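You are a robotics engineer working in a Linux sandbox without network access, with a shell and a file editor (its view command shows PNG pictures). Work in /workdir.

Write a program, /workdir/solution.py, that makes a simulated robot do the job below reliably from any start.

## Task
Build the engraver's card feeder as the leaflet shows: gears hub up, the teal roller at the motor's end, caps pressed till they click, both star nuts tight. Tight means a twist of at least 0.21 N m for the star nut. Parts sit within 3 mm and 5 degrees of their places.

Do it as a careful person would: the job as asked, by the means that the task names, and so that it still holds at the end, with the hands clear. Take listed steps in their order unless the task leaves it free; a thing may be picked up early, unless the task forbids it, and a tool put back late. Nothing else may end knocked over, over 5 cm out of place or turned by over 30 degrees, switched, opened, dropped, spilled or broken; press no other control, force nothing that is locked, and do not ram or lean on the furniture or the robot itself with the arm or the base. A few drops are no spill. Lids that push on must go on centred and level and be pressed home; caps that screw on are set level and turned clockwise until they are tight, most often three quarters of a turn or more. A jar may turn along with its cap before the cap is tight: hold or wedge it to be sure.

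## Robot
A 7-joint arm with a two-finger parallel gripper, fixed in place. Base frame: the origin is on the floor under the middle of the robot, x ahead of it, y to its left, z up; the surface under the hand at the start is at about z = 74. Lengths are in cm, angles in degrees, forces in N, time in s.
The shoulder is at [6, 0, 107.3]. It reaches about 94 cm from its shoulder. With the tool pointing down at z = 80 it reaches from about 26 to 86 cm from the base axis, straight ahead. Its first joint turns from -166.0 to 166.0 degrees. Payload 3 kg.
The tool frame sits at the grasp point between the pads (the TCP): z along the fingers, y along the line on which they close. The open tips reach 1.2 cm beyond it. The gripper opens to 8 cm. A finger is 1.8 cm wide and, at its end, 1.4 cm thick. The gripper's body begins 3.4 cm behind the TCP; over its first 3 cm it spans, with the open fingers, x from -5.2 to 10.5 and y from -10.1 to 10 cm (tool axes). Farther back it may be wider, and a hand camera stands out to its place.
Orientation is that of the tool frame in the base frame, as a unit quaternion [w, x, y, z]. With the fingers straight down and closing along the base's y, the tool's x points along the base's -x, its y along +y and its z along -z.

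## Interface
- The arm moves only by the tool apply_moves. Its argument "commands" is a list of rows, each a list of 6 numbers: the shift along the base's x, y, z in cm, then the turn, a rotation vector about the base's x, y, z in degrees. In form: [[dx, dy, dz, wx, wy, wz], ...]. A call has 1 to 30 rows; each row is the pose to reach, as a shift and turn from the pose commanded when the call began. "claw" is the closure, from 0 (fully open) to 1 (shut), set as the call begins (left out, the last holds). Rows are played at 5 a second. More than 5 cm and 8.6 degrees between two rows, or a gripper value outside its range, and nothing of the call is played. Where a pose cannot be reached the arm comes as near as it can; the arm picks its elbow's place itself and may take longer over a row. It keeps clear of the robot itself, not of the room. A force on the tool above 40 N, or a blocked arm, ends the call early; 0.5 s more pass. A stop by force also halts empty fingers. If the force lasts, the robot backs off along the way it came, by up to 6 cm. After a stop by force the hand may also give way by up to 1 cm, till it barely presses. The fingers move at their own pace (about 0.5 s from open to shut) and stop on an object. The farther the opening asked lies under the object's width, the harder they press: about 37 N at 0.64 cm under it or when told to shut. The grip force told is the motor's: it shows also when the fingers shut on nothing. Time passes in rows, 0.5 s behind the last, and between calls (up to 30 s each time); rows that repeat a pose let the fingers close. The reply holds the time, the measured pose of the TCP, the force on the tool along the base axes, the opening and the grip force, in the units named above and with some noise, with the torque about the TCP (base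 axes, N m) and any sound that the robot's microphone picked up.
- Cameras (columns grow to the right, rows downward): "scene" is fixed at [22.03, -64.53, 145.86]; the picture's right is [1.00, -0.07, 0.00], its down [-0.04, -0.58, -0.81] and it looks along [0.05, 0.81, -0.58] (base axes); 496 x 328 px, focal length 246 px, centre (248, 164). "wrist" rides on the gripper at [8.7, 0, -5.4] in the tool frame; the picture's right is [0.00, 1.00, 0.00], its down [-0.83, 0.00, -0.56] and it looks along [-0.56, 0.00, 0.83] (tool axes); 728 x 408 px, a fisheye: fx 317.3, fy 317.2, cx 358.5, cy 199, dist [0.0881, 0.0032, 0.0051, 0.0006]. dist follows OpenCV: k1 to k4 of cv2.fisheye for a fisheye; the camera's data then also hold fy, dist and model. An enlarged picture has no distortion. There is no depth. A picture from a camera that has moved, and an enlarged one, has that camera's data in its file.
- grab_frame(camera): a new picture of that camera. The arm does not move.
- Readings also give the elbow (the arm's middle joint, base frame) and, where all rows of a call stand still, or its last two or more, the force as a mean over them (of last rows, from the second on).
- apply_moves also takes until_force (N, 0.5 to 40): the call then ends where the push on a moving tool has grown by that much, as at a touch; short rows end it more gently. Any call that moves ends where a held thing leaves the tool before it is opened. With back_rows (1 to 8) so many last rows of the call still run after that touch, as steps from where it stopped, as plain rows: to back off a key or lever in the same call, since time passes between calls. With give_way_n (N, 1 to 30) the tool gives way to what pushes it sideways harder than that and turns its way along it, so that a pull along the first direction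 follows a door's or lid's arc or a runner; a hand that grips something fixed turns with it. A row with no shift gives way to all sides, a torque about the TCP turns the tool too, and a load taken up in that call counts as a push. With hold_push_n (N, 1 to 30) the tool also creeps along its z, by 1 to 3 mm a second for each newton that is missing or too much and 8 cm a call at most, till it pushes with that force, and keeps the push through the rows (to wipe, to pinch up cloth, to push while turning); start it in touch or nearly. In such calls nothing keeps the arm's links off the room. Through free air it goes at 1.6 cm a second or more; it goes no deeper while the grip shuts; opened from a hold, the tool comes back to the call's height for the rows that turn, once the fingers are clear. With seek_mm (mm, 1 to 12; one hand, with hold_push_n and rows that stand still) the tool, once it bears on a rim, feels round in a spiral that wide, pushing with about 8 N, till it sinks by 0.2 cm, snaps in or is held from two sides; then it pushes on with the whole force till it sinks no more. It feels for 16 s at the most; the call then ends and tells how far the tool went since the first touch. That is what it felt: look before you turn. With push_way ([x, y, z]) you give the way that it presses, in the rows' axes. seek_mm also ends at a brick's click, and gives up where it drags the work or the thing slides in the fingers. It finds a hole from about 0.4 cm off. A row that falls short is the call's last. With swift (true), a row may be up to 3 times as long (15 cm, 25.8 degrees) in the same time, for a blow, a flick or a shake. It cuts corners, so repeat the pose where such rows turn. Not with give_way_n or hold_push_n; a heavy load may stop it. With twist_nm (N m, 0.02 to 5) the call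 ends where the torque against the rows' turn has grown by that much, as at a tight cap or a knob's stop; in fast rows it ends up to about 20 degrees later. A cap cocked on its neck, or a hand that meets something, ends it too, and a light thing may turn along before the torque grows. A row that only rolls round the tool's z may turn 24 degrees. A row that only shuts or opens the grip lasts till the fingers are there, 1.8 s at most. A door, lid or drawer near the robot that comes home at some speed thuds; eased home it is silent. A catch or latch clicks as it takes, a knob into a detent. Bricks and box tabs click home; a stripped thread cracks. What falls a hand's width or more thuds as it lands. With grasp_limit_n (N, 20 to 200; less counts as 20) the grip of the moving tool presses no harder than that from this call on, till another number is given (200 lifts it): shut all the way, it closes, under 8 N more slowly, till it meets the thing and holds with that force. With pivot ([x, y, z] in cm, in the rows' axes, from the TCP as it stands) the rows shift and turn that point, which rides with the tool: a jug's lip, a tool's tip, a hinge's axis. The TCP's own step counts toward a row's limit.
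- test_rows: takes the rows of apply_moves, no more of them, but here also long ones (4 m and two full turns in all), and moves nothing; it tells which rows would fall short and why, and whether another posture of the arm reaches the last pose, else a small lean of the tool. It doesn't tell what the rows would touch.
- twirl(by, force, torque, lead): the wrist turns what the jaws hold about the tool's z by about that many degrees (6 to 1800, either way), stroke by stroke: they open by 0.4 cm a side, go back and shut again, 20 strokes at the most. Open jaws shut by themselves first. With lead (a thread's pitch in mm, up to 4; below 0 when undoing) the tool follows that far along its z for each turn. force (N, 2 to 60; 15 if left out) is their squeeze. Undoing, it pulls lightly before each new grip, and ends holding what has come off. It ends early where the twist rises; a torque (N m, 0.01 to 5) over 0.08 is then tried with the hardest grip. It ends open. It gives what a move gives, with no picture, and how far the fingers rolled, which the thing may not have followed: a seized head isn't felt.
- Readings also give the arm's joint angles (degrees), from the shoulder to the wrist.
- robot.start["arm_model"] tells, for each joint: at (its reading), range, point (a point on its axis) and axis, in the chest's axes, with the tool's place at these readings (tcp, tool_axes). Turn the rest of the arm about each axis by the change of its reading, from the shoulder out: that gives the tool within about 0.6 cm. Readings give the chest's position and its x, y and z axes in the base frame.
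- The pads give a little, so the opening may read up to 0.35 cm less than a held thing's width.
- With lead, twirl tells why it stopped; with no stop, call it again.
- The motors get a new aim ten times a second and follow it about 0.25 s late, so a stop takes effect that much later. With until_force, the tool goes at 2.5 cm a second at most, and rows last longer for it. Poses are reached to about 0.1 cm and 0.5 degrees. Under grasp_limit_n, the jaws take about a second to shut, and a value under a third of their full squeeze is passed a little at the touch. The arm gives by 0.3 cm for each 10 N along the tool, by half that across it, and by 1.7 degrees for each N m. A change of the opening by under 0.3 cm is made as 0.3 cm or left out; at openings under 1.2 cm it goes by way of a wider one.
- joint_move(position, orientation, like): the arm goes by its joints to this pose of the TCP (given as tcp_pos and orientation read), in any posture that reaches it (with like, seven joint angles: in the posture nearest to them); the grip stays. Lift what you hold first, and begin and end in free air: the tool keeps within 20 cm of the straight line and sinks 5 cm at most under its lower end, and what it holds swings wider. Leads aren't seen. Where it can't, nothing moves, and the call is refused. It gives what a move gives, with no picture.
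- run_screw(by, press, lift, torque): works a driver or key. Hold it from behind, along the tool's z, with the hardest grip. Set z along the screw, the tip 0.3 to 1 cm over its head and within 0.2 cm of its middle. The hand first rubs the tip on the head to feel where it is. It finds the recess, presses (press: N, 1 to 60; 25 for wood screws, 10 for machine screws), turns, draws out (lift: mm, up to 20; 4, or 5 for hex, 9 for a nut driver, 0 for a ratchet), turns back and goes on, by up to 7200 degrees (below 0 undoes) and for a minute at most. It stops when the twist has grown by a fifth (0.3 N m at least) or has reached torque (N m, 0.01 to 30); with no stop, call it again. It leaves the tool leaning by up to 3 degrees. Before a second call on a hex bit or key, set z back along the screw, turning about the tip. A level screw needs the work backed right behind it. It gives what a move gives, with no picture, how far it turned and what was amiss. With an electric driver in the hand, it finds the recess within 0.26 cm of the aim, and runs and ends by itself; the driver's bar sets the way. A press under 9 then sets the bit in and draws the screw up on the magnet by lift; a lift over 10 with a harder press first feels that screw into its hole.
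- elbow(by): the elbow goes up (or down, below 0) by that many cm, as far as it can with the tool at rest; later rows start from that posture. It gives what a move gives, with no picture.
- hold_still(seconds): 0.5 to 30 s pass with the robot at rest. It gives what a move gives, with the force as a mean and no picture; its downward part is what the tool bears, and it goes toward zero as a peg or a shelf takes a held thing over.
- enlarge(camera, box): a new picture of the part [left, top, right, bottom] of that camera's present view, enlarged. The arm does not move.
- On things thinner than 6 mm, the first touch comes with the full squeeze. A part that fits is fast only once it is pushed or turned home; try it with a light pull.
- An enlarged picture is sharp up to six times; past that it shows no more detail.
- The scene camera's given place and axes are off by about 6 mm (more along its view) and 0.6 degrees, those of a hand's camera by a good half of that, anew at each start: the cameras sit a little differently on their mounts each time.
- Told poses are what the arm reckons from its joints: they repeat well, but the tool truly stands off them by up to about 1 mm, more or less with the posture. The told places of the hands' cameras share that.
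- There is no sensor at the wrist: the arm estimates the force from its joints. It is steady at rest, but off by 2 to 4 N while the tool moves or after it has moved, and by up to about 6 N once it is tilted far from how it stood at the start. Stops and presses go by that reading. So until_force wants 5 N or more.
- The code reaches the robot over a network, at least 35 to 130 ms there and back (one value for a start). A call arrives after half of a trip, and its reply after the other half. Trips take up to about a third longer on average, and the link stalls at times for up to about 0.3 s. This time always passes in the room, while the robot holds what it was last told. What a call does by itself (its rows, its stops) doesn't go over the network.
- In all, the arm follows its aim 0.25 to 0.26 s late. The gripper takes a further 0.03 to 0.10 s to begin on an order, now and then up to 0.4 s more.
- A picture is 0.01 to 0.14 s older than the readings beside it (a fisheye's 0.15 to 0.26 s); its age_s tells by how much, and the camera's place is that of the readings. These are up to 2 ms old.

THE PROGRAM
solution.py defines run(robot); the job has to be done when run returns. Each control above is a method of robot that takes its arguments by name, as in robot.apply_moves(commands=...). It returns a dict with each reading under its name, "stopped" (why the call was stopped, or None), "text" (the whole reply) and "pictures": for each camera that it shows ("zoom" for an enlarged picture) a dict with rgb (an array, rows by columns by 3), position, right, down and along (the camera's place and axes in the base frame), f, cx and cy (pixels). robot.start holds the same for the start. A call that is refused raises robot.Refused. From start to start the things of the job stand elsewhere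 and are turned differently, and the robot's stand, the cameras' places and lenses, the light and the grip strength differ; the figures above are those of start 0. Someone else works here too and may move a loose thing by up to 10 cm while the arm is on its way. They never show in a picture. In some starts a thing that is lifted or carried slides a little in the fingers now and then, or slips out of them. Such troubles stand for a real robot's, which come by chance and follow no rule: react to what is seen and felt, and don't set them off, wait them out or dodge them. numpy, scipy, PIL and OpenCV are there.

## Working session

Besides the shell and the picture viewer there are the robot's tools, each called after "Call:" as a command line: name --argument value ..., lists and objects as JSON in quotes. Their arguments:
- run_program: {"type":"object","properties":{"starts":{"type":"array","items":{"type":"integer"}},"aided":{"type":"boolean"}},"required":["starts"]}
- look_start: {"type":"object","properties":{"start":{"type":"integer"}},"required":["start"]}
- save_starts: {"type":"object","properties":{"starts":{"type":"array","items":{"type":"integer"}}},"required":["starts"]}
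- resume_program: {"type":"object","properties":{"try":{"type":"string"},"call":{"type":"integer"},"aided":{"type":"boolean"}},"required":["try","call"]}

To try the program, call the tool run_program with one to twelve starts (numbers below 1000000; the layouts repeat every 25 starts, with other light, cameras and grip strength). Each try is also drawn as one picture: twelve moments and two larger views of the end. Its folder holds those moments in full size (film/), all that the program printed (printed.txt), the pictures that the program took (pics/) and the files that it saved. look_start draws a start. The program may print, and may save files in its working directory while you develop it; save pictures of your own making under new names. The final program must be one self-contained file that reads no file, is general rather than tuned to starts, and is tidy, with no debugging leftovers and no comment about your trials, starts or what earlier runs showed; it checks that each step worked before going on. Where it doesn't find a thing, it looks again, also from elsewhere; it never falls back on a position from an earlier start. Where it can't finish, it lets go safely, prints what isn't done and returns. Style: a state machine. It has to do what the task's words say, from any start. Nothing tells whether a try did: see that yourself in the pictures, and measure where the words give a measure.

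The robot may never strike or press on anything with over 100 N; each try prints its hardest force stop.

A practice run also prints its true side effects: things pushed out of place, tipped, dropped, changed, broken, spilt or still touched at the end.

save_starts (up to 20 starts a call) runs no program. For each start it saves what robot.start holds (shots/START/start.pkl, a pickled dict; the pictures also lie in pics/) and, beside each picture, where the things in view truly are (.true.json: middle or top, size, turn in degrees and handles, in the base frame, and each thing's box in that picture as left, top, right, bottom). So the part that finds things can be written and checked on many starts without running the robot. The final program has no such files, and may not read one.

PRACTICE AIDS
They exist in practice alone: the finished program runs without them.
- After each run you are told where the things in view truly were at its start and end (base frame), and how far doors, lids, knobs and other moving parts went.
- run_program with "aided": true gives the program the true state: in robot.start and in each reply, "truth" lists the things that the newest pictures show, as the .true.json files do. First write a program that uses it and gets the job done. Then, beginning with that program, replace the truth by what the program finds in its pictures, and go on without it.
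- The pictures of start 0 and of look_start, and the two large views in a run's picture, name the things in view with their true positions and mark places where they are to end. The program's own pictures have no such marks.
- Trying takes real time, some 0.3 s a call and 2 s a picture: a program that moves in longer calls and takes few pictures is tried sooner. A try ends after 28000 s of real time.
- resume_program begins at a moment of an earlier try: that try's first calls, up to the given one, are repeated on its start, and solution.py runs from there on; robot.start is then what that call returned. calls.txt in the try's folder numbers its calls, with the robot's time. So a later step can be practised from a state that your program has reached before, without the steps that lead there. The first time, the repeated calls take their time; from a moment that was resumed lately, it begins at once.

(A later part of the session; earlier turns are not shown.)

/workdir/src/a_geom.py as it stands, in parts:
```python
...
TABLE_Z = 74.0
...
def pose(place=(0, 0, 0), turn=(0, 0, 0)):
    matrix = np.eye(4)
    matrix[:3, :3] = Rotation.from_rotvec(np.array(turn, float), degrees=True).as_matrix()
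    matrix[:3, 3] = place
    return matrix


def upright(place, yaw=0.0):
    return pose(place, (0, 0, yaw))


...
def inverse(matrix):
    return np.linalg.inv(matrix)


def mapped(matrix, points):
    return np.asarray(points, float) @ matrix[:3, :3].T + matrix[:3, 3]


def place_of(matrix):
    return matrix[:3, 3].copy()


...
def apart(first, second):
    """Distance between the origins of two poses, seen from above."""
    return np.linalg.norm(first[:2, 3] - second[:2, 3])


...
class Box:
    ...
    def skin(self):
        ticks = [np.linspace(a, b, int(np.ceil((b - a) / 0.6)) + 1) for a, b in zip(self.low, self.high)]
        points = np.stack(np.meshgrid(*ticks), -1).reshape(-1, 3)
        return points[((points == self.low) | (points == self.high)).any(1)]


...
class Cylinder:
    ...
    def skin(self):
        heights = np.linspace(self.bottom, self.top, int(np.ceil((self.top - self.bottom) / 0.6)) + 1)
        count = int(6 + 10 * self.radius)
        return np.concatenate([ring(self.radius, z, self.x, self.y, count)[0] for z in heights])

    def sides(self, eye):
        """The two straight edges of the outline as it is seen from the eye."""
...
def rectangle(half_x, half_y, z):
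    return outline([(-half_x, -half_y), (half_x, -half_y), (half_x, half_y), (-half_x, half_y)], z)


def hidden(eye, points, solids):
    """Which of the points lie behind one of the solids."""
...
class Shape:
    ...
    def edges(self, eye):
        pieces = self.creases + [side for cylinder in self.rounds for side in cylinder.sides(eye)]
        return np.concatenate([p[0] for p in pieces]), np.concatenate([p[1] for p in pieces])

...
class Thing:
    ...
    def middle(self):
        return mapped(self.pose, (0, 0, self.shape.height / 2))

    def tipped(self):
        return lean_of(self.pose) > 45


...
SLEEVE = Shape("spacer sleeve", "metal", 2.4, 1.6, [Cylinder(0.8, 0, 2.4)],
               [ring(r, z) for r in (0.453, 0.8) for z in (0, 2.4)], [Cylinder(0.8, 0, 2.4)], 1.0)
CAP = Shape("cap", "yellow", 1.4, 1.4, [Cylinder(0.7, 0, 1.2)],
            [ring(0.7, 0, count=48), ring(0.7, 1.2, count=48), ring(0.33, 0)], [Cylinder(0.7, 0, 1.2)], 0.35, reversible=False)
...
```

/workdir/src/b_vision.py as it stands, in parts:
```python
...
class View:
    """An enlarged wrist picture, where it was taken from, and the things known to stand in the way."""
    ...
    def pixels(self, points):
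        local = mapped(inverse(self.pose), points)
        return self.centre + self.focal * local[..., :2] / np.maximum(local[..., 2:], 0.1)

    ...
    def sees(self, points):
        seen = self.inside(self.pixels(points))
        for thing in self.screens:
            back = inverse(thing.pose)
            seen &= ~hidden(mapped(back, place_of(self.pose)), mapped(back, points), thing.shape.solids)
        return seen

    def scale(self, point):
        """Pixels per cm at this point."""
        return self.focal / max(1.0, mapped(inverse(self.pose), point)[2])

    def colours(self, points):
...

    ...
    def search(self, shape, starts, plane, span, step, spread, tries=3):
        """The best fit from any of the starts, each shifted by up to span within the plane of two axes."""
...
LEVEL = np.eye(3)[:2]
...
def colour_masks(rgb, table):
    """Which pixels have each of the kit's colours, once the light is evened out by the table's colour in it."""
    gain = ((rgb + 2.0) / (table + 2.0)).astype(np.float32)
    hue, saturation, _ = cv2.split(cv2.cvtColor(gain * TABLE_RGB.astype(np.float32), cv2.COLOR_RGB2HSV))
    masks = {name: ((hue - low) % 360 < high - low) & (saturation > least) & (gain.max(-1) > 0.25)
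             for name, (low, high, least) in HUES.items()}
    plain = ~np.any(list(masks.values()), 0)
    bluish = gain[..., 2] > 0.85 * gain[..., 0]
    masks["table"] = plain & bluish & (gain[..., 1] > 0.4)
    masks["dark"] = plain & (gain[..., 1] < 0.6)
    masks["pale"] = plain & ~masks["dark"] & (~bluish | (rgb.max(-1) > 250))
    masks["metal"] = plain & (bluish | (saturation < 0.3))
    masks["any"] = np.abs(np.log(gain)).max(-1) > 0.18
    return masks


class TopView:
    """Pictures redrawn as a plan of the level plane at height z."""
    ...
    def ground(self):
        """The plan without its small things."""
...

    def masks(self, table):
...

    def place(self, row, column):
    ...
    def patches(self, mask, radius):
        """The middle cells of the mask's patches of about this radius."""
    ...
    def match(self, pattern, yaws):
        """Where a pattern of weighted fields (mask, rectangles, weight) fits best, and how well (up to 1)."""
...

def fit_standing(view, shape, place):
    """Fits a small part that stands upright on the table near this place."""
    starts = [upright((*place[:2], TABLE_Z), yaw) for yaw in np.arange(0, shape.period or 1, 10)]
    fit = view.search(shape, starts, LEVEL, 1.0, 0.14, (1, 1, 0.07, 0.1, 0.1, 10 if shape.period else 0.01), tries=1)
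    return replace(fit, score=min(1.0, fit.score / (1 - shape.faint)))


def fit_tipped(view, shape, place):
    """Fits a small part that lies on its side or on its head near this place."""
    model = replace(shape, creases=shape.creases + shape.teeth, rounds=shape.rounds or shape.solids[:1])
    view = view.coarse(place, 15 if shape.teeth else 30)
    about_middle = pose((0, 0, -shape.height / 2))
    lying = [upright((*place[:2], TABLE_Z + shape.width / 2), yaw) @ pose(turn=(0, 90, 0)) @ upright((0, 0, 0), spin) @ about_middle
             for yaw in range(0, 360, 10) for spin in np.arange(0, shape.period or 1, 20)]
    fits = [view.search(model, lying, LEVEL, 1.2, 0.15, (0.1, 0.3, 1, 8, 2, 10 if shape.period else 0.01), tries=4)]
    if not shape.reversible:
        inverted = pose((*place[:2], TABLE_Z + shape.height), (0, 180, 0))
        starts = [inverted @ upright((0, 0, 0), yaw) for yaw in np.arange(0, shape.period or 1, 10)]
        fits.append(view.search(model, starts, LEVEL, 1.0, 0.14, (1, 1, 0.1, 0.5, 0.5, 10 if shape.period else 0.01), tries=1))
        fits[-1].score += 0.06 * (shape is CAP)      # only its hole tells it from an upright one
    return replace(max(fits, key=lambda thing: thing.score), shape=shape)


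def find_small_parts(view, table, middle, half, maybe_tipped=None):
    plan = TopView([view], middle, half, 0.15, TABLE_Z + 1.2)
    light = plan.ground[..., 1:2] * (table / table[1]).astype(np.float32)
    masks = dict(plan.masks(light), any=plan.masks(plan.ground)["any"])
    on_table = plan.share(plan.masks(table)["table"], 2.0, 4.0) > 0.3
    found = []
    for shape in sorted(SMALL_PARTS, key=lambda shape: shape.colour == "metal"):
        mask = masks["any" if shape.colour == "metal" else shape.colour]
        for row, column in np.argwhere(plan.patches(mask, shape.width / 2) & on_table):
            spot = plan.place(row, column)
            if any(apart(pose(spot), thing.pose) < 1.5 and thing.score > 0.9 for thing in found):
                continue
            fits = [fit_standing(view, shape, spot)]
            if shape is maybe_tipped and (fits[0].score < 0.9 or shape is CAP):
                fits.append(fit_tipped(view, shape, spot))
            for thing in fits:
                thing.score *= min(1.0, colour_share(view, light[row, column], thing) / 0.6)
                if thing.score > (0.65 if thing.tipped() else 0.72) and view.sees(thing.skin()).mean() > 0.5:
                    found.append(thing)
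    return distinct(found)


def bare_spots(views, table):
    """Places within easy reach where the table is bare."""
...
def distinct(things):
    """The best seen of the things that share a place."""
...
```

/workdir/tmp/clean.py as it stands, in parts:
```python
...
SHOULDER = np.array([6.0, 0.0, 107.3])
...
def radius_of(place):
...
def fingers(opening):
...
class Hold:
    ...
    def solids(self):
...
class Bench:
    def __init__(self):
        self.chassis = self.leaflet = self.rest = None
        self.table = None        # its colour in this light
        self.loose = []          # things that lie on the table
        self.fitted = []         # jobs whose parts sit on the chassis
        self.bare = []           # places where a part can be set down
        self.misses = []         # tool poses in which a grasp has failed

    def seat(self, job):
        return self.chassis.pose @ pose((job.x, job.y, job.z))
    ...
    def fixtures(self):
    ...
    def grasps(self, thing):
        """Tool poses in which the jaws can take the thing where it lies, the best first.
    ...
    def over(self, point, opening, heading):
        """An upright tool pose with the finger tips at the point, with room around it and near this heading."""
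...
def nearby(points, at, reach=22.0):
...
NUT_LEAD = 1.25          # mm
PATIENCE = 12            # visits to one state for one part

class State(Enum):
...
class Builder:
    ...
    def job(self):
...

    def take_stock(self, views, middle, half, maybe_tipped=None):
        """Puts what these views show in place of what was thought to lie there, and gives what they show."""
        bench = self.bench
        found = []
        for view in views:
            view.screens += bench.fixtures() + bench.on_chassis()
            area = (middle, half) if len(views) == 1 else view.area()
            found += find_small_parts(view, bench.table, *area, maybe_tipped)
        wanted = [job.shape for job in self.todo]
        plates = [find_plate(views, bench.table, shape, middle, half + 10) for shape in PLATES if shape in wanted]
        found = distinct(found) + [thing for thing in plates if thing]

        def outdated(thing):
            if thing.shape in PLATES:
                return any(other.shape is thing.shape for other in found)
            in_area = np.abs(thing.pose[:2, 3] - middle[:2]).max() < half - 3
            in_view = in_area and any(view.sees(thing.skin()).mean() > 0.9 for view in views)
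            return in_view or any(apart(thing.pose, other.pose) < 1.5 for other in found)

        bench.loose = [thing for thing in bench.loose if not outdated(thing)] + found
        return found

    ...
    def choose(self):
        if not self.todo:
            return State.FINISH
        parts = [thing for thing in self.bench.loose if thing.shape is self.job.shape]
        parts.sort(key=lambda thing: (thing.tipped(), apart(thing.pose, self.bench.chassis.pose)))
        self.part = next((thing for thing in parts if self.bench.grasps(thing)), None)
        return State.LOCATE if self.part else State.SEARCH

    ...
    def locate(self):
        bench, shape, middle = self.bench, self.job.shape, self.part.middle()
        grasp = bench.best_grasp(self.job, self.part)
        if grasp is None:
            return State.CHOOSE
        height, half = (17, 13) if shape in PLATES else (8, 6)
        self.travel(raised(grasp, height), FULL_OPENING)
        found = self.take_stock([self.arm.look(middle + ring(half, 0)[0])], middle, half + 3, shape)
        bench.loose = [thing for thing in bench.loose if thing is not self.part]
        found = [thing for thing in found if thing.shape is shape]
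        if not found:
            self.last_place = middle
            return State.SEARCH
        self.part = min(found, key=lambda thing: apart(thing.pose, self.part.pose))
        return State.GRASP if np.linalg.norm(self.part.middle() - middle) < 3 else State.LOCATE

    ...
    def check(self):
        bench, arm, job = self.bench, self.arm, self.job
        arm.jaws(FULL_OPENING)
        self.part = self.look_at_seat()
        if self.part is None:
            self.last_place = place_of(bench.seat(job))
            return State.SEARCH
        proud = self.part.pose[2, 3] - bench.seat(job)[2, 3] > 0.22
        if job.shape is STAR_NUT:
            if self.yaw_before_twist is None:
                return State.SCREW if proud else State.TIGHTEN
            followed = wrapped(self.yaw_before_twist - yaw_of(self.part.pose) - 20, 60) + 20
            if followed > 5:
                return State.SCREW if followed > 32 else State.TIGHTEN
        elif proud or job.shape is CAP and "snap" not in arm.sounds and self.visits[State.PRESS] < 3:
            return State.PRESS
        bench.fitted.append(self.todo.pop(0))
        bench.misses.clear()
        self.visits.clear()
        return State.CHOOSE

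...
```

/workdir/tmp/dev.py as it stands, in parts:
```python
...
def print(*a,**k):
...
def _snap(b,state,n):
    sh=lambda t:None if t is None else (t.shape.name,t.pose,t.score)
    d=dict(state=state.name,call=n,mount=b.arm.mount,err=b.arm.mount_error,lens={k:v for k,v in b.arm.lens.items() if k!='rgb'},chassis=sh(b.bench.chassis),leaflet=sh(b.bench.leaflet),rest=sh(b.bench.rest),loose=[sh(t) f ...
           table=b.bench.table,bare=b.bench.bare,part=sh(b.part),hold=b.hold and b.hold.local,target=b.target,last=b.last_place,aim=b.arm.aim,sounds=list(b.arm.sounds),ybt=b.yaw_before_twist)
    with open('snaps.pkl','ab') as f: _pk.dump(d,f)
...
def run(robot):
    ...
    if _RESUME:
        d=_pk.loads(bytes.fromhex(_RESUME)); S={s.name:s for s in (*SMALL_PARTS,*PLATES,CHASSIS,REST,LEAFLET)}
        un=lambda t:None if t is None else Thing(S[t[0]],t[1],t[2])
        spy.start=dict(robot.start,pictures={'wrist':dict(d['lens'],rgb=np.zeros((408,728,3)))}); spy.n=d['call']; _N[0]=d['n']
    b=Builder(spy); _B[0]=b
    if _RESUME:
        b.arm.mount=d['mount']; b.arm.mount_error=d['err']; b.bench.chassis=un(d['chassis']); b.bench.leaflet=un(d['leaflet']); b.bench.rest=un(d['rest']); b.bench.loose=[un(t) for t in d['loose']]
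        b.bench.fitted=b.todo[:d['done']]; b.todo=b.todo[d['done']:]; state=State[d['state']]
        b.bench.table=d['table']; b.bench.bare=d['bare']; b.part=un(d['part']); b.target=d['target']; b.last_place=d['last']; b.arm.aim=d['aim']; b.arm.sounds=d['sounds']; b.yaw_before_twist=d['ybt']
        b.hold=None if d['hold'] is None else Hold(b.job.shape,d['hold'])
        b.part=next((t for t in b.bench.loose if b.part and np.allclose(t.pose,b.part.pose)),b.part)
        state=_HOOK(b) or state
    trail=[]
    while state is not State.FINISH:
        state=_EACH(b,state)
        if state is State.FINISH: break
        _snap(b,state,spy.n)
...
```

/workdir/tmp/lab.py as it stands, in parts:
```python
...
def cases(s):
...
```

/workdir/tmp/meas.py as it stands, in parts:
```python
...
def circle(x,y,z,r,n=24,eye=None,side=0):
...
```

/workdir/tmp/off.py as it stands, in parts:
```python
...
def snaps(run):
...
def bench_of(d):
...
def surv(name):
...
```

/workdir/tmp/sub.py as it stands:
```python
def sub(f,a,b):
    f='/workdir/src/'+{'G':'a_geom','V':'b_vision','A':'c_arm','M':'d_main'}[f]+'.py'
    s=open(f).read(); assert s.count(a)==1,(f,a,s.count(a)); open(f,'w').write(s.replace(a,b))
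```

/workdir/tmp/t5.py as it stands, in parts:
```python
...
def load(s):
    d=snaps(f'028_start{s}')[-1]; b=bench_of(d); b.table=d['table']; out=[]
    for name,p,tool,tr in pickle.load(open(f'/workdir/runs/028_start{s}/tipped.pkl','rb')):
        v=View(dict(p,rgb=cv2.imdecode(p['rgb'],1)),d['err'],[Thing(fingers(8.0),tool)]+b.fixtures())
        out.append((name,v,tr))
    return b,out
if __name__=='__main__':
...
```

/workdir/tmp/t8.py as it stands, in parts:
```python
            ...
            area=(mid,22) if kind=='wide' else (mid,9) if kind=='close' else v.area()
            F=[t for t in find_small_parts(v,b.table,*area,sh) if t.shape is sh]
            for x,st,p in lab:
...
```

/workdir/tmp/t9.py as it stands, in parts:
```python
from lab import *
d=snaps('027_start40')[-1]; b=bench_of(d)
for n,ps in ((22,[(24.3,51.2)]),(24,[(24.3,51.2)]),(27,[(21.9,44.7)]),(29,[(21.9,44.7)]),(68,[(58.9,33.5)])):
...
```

View /workdir/tmp/a.png

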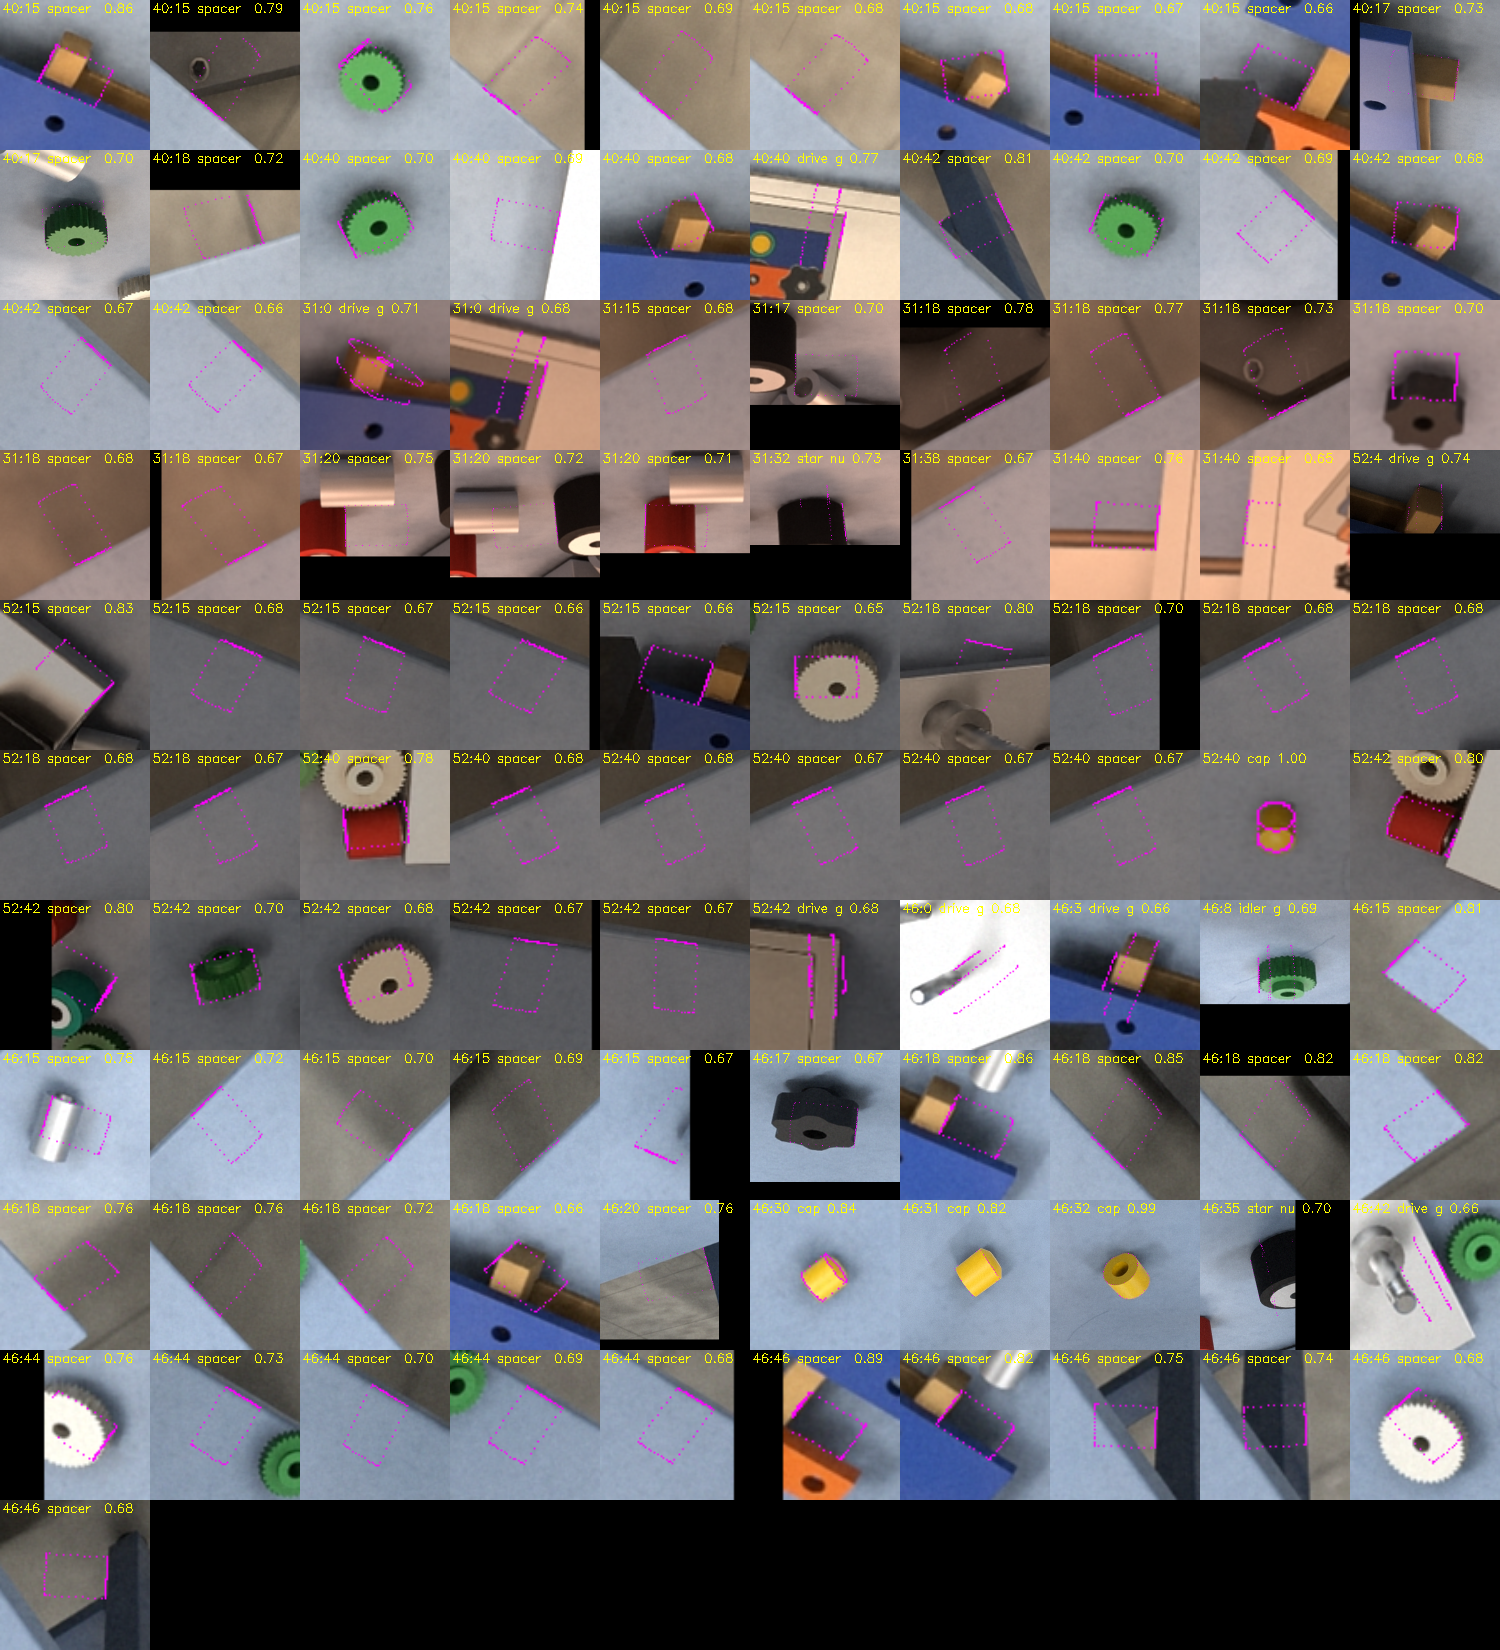

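```bash
cd /workdir/tmp && cat > e.py <<'E'
from sub import sub
sub('G','faint=0.2)','faint=0.12)')
sub('G','''    def sides(self, eye):''','''    def sides(self, eye, spacing):''')
sub('G','(x, y, self.top), 0.25))','(x, y, self.top), spacing))')
sub('G','''when it stands upright
''','''when it stands upright
    even: bool = False           # its edge points are to be spread evenly over the picture
''')
sub('G','''        pieces = self.creases + [side for cylinder in self.rounds for side in cylinder.sides(eye)]
''','''        spacing = 0.08 if self.even else 0.25
        pieces = self.creases + [side for cylinder in self.rounds for side in cylinder.sides(eye, spacing)]
''')
sub('V','''        seen = ~hidden(eye, points, shape.solids) & self.sees(mapped(at, points))
''','''        seen = np.flatnonzero(~hidden(eye, points, shape.solids) & self.sees(mapped(at, points)))
        if shape.even:
            cells = np.floor(self.pixels(mapped(at, points[seen])) / (0.14 * self.scale(place_of(at))))
            seen = seen[np.unique(cells @ (1, 4096), return_index=True)[1]]
''')
sub('V','rounds=shape.rounds or shape.solids[:1])','rounds=shape.rounds or shape.solids, even=True)')
sub('V','''def bare_spots(views, table):
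    """Places within easy reach where the table is bare."""
    plan = TopView(views, SHOULDER, 76, 1.0, TABLE_Z)
    bare = cv2.erode(plan.masks(table)["table"].astype(np.uint8), cv2.getStructuringElement(cv2.MORPH_ELLIPSE, (11, 11)))
    spots = [plan.place(*(3 * cell)) for cell in np.argwhere(bare[::3, ::3])]
    return [spot for spot in spots if 44 < radius_of(spot) < 64]
''','''def map_table(views, table):
    """The outline of the table's top, and places within easy reach where it is bare."""
    plan = TopView(views, SHOULDER, 100, 1.0, TABLE_Z)
    disc = cv2.getStructuringElement(cv2.MORPH_ELLIPSE, (9, 9))
    mask = plan.masks(table)["table"].astype(np.uint8)
    _, labels, sizes, _ = cv2.connectedComponentsWithStats(cv2.erode(mask, np.ones((3, 3))))
    bare = cv2.erode(mask, disc) * (labels > 0) * (sizes[labels, cv2.CC_STAT_AREA] > 400)
    corners = cv2.convexHull(cv2.findNonZero(cv2.dilate(bare, disc)))[:, 0] + plan.origin
    spots = [plan.place(*(3 * cell)) for cell in np.argwhere(bare[::3, ::3])]
    return corners.astype(np.float32), [spot for spot in spots if 44 < radius_of(spot) < 64]
''')
E
python3 e.py; cat > t10.py <<'E'
from off import *
ims=[]
for s in (31,34,39,42,46,47,48,49,52,57):
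    views=surv(f'n{s}_0')[:12]; d=snaps(f'026_start{s}')[-1]; b=bench_of(d)
    v0=max(views[::2],key=lambda v:v.sees(b.chassis.skin()).mean()-abs(v.pixels(b.chassis.middle())[0]-364)/1e4)
    table=np.median(v0.colours(mapped(b.chassis.pose,np.concatenate([p for p,_ in rectangle(16,11,0)]))),0)
    for v in views: v.pose=v.told@d['err']; v.screens=b.fixtures()+[Thing(fingers(8.0),v.told@inverse(d['mount']))]
    c,sp=map_table(views,table); plan=TopView(views,SHOULDER,100,.5,TABLE_Z); im=plan.rgb[:,:,::-1].copy()
    cv2.polylines(im,[((c-plan.origin)*2).astype(np.int32)],True,(0,0,255))
    for p in sp: cv2.circle(im,tuple(((p[:2]-plan.origin)*2).astype(int)),1,(0,255,0))
    ims.append(im[::-1,100:])
cv2.imwrite('a.png',np.vstack([np.hstack(ims[:5]),np.hstack(ims[5:])]))
E
python3 t10.py
```

```text
(no output)
```

View /workdir/tmp/a.png

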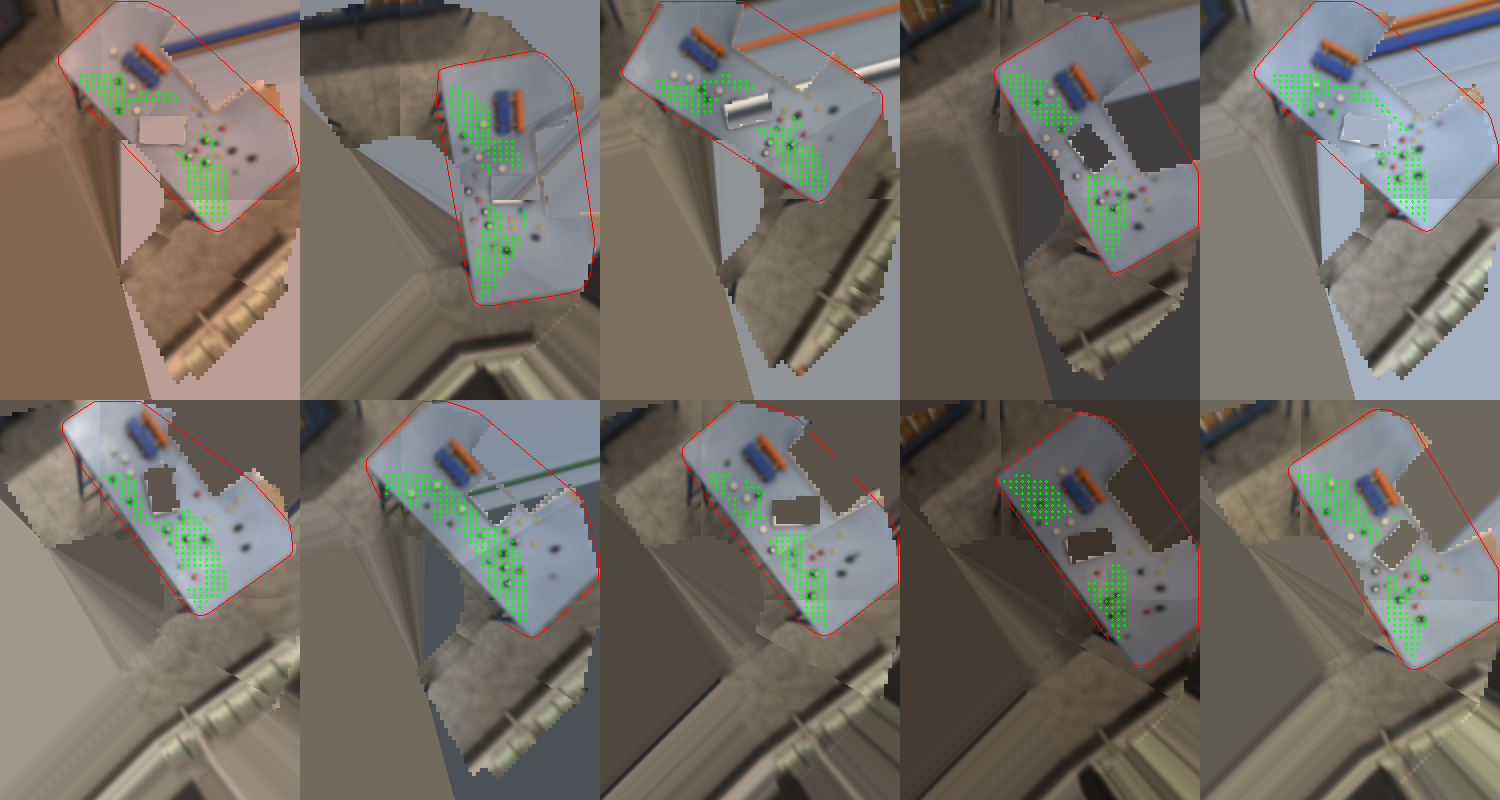

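```bash
cd /workdir/tmp && cat > e.py <<'E'
from sub import sub
sub('V','TopView(views, SHOULDER, 100, 1.0, TABLE_Z)','TopView(views, *WORK_AREA, 1.0, TABLE_Z)')
sub('M','''WORK_AREA = np.array([35.0, 15.0]), 72.0     # middle and half width
''','')
sub('G','''TABLE_Z = 74.0
''','''TABLE_Z = 74.0
WORK_AREA = np.array([40.0, 20.0]), 75.0     # middle and half width
''')
sub('A','''        self.bare = []           # places where a part can be set down
''','''        self.outline = None      # of the table's top
        self.bare = []           # places where a part can be set down
''')
sub('A','''    def obstacles(self, but=None):''','''    def on_table(self, point):
        """Whether the point is well within the table's edge, and not within the frame of the rest."""
        x, y, _ = mapped(inverse(self.rest.pose), point) if self.rest else (np.inf,) * 3
        in_rest = abs(x) < 7.2 and -4.2 < y < 11
        return not in_rest and cv2.pointPolygonTest(self.outline, (float(point[0]), float(point[1])), True) > 2.5

    def obstacles(self, but=None):''')
sub('M','''        found = distinct(found) + [thing for thing in plates if thing]
''','''        found = distinct(thing for thing in found if not thing.tipped() or bench.on_table(thing.middle()))
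        found += [thing for thing in plates if thing]
''')
sub('M','''        self.take_stock(self.views, *WORK_AREA)
        bench.bare = bare_spots(self.views, bench.table)
''','''        self.take_stock(self.views, *WORK_AREA)
        bench.outline, bench.bare = map_table(self.views, bench.table)
''')
E
python3 e.py; sed -i "s/table=b.bench.table,/table=b.bench.table,outline=b.bench.outline,/; s/b.bench.table=d\['table'\];/b.bench.table=d['table']; b.bench.outline=d.get('outline',np.float32([[-99,-99],[99,-99],[99,99],[-99,99]]));/" dev.py
sed -i "s/    return b,out/    b.outline=map_table([v for n,v,_ in out if n[0]=='sweep'],b.table)[0]\n    return b,out/" t5.py
sed -i "s/if t.shape is sh\]/if t.shape is sh and (not t.tipped() or b.on_table(t.middle()))]/; s/cv2.imwrite('a.png'/cv2.imwrite(f'fp{sys.argv[1]}.png'/" t8.py
cat > t8.sh <<'E'
export OMP_NUM_THREADS=1 OPENBLAS_NUM_THREADS=1
python3 t8.py 40 31 > o1 & python3 t8.py 52 46 > o2; wait; cat o1 o2 | python3 -c "
import sys,re,collections
d=collections.defaultdict(str)
for l in sys.stdin:
    m=re.match(r'(.* [uli]) (close|wide|sweep)(.*)',l); d[m[1]]+=' |'+m[2][0]+m[3]
for k in sorted(d): print(k,d[k])
import cv2,numpy as np; cv2.imwrite('a.png',np.vstack([cv2.imread('fp40.png'),cv2.imread('fp52.png')]))"
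E
bash t8.sh
```

```text
cap i  |c 106 |s 104 73u! 82l! |w 103 --52:27 106 --52:30
cap l  |c 92 98 91 |s 89 73u! 86 98 |w 85 --40:24 74i! 94 82 96
drive gear i  |c 90 93 |s 83 |w 80 |c 94 95 93 93 |s 95 92 93 87 90 |w 89 92 91
drive gear l  |c 94 96 |s 89 76 |w --40:0 97
idler gear i  |c 93 83 |s 97 97 |w --40:6 97
idler gear l  |c 83 88 |s 85 76 |w 89
red roller l  |s 99u! 99u! |c 78 92 |s 74 80 |w 84
red roller u  |c 98 --40:22 --40:23 98 |w 98 --40:21
spacer sleeve l  |c 86 90 96 |s 77 78 89 --31:38 72 --31:40 |w 69 88 --31:15 85 --31:18 |c 70 95 --52:20 |s 81 76 90 68 81 |w 67 92 68
spacer sleeve u  |c --40:19 --40:20 |s --40:40 |w --40:18
star nut i  |c 79 88 78 85 |s 86 80 |w 81 86 |s 88 |w 72
teal roller l  |c 96 |s 91 87 |w 88
```

View /workdir/tmp/a.png

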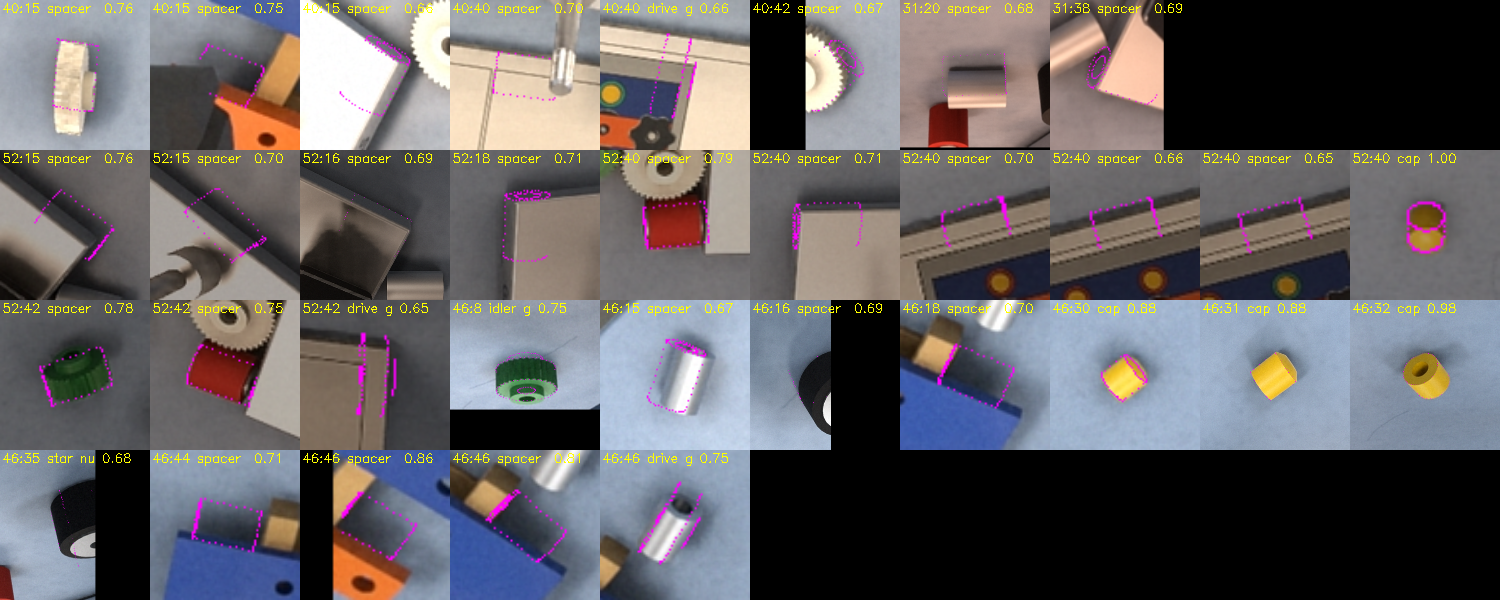

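```bash
cd /workdir/tmp && cat > t11.py <<'E'
from lab import *
ims=[]
def one(v,table,p,sh,tag):
    plan=TopView([v],p,7,0.15,TABLE_Z+1.2); light=plan.ground[...,1:2]*(table/table[1]).astype(np.float32); m=plan.masks(light); a=plan.masks(plan.ground)['any']&m['metal']
    pk=np.argwhere(plan.patches(a,.8)); ms=np.dstack([a*200]*3).astype(np.uint8)
    for r,c in pk: cv2.circle(ms,(c,r),1,(0,0,255))
    t=fit_tipped(v,sh,p); im=v.rgb[:,:,::-1].copy(); x,y=np.clip(v.pixels(p).astype(int),0,727); h=int(3*v.scale(p))
    for q in v.pixels(mapped(t.pose,v.edges(replace(sh,even=True),t.pose)[0])): cv2.circle(im,tuple(q.round().astype(int)),0,(255,0,255))
    im=cv2.resize(cv2.copyMakeBorder(im,h,h,h,h,0)[y:y+2*h,x:x+2*h],(190,190)); cv2.putText(im,f"{tag} {t.score:.2f}",(2,12),0,.42,(0,255,255))
    ims.append(np.vstack([im,cv2.resize(plan.rgb[:,:,::-1],(190,190)),cv2.resize(ms,(190,190))]))
for s,ns in ((31,(15,18,38,40)),(40,(15,)),(52,(15,))):
    for b,lab,n,kind,name,mid,v in cases(s):
        if n in ns:
            for x,st,p in lab:
                if x is SLEEVE and st=='l' and v.sees(p[None]).all() and len(ims)<7 and (n!=15 or np.linalg.norm(p-mid)<15): one(v,b.table,p,x,f"{s}:{n}")
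d=snaps('027_start40')[-1]; b=bench_of(d); one(View(pic('027_start40',68),d['err'],b.fixtures()),d['table'],np.array([58.9,33.5,75]),SLEEVE,'real')
cv2.imwrite('a.png',np.hstack(ims))
E
python3 t11.py
```

```text
(no output)
```

View /workdir/tmp/a.png

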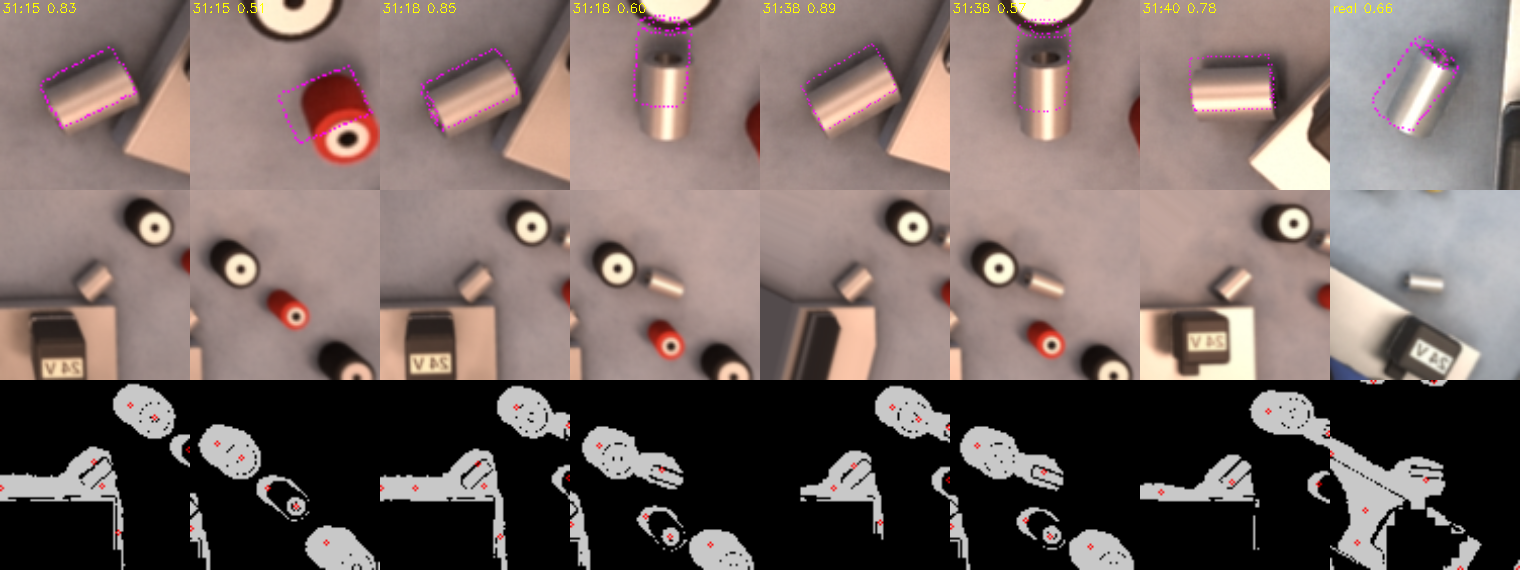

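```bash
cd /workdir/tmp && cat > e.py <<'E'
from sub import sub
sub('V','''    about_middle = pose((0, 0, -shape.height / 2))
    lying = [upright((*place[:2], TABLE_Z + shape.width / 2), yaw) @ pose(turn=(0, 90, 0)) @ upright((0, 0, 0), spin) @ about_middle
             for yaw in range(0, 360, 10) for spin in np.arange(0, shape.period or 1, 20)]
    fits = [view.search(model, lying, LEVEL, 1.2, 0.15, (0.1, 0.3, 1, 8, 2, 10 if shape.period else 0.01), tries=4)]
''','''    laid = pose((0, 0, shape.width / 2), (0, 90, 0)) @ pose((0, 0, -shape.height / 2))
    lying = [upright(place + (*offset, 0), yaw) @ laid @ upright((0, 0, 0), spin)
             for offset in product((-0.6, 0.6), repeat=2)
             for yaw in range(0, 180 if shape.reversible else 360, 10) for spin in np.arange(0, shape.period or 1, 20)]
    fits = [view.search(model, lying, LEVEL, 0.75, 0.15, (0.1, 0.3, 1, 8, 2, 10 if shape.period else 0.01), tries=12)]
''')
sub('V','''pose((*place[:2], TABLE_Z + shape.height), (0, 180, 0))''','''pose(place + (0, 0, shape.height), (0, 180, 0))''')
sub('V','''def fit_standing(view, shape, place):
    """Fits a small part that stands upright on the table near this place."""
    starts = [upright((*place[:2], TABLE_Z), yaw) for''','''def fit_standing(view, shape, place, span=1.0):
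    """Fits a small part that stands upright near this place."""
    starts = [upright(place, yaw) for''')
sub('V','''    fit = view.search(shape, starts, LEVEL, 1.0, 0.14,''','''    fit = view.search(shape, starts, LEVEL, span, 0.14,''')
sub('V','''            spot = plan.place(row, column)
''','''            spot = np.r_[plan.place(row, column)[:2], TABLE_Z]
''')
sub('V','''                fits.append(fit_tipped(view, shape, spot))
''','''                fits += [fit_standing(view, shape, spot, 2.0), fit_tipped(view, shape, spot)]
''')
sub('V','''    masks = dict(plan.masks(light), any=plan.masks(plan.ground)["any"])
''','''    masks = plan.masks(light)
    masks["metal"] &= np.abs(np.log((plan.rgb + 2.0) / (plan.ground + 2.0))).max(-1) > 0.18
''')
sub('V','''        mask = masks["any" if shape.colour == "metal" else shape.colour]
        for row, column in np.argwhere(plan.patches(mask, shape.width / 2) & on_table):''','''        for row, column in np.argwhere(plan.patches(masks[shape.colour], shape.width / 2) & on_table):''')
sub('V','''    masks["any"] = np.abs(np.log(gain)).max(-1) > 0.18
''','')
sub('V','''def find_small_parts(view, table, middle, half, maybe_tipped=None):
''','''def find_small_parts(view, table, middle, half, maybe_tipped):
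    """The small parts on the table. Tipped ones are sought where maybe_tipped(shape, place) says so."""
''')
sub('V','''if shape is maybe_tipped and (fits[0].score < 0.9 or shape is CAP):''','''if (fits[0].score < 0.9 or shape is CAP) and maybe_tipped(shape, spot):''')
sub('V','''                if thing.score > (0.65 if thing.tipped() else 0.72) and view.sees(thing.skin()).mean() > 0.5:
''','''                least_score, least_seen = (0.63, 0.8) if thing.tipped() else (0.72, 0.5)
                if thing.score > least_score and view.sees(thing.skin()).mean() > least_seen:
''')
sub('A','''    def on_table(self, point):
        """Whether the point is well within the table's edge, and not within the frame of the rest."""
        x, y, _ = mapped(inverse(self.rest.pose), point) if self.rest else (np.inf,) * 3
        in_rest = abs(x) < 7.2 and -4.2 < y < 11
        return not in_rest and cv2.pointPolygonTest(self.outline, (float(point[0]), float(point[1])), True) > 2.5
''','''    def open_table(self, point):
        """Whether the point is well within the table's edge, and off the chassis, the leaflet and the rest."""
        x, y, _ = mapped(inverse(self.rest.pose), point) if self.rest else (np.inf,) * 3
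        taken = abs(x) < 11 and -4.5 < y < 11 or any(len(nearby(thing.skin(), pose(point), 0.5)) for thing in self.fixtures())
        return not taken and cv2.pointPolygonTest(self.outline, (float(point[0]), float(point[1])), True) > 2.5
''')
sub('A','''        self.misses = []         # tool poses in which a grasp has failed
''','''        self.misses = []         # tool poses in which a grasp has failed
        self.blanks = []         # poses in which a part was sought in vain
''')
sub('M','''    def take_stock(self, views, middle, half, maybe_tipped=None):
        """Puts what these views show in place of what was thought to lie there, and gives what they show."""
        bench = self.bench
''','''    def take_stock(self, views, middle, half, sought=None):
        """Puts what these views show in place of what was thought to lie there, and gives what they show.

        The sought kind of part is found even if it has tipped over.
        """
        bench = self.bench
''')
sub('M','''*area, maybe_tipped)''','''*area, lambda shape, at: shape is sought and bench.open_table(at))''')
sub('M','bench.on_table(thing.middle())','bench.open_table(thing.middle())')
sub('M','''        parts = [thing for thing in self.bench.loose if thing.shape is self.job.shape]
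        parts.sort(key=lambda thing: (thing.tipped(), apart(thing.pose, self.bench.chassis.pose)))
        self.part = next((thing for thing in parts if self.bench.grasps(thing)), None)
''','''        bench = self.bench

        def rank(thing):
            sought_in_vain = sum(apart(thing.pose, blank) < 1.5 for blank in bench.blanks)
            doubt = max(0.0, 0.85 - thing.score) + 0.05 * thing.tipped()
            return sought_in_vain, doubt, apart(thing.pose, bench.chassis.pose)

        parts = sorted((thing for thing in bench.loose if thing.shape is self.job.shape), key=rank)
        self.part = next((thing for thing in parts if bench.grasps(thing)), None)
''')
sub('M','''            self.last_place = middle
            return State.SEARCH
        self.part = min''','''            bench.blanks.append(self.part.pose)
            bench.misses.append(grasp)
            if self.part.tipped() or self.part.score < 0.8:
                return State.CHOOSE
            self.last_place = middle
            return State.SEARCH
        self.part = min''')
sub('M','''        self.part = min(found, key=lambda thing: apart(thing.pose, self.part.pose))''','''        self.part = min(found, key=lambda thing: apart(thing.pose, self.part.pose) + 40 * max(0.0, 0.85 - thing.score))''')
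sub('M','''        bench.misses.clear()
''','''        bench.misses, bench.blanks = [], []
''')
sub('M','PATIENCE = 12 ','PATIENCE = 20 ')
E
python3 e.py; sed -i "s/find_small_parts(v,b.table,\*area,sh)/find_small_parts(v,b.table,*area,lambda x,at:x is sh and b.open_table(at))/; s/b.on_table/b.open_table/" t8.py; time bash t8.sh
```

```text
cap i  |c 106 |s 104 73u! 82l! |w 103 --52:27 106 --52:30
cap l  |c 88 98 91 |s 89 73u! 86 98 |w 85 --40:24 74i! 94 82 96
drive gear i  |c 91 93 |s 82 |w 83 |c 94 95 92 92 |s 95 92 93 87 90 |w 89 93 91
drive gear l  |c 92 96 |s 88 75 |w --40:0 97
idler gear i  |c 93 82 |s 96 97 |w --40:6 97
idler gear l  |c 77 88 |s 85 78 |w 85
red roller l  |s 99u! 99u! |c 76 92 |s 78 --52:42 |w 84
red roller u  |c 98 --40:22 --40:23 98 |w 98 --40:21
spacer sleeve l  |c 91 94 98 |s 77 78 89 69 71 --31:40 |w 73 88 --31:15 85 70 |c 80 95 --52:20 |s 81 75 90 68 78 |w 71 92 80
star nut i  |c 78 88 77 84 |s 84 81 |w 81 84 |s 88 |w 72
teal roller l  |c 95 |s 89 87 |w 88
real	2m42.737s
user	5m11.181s
sys	0m1.346s
```

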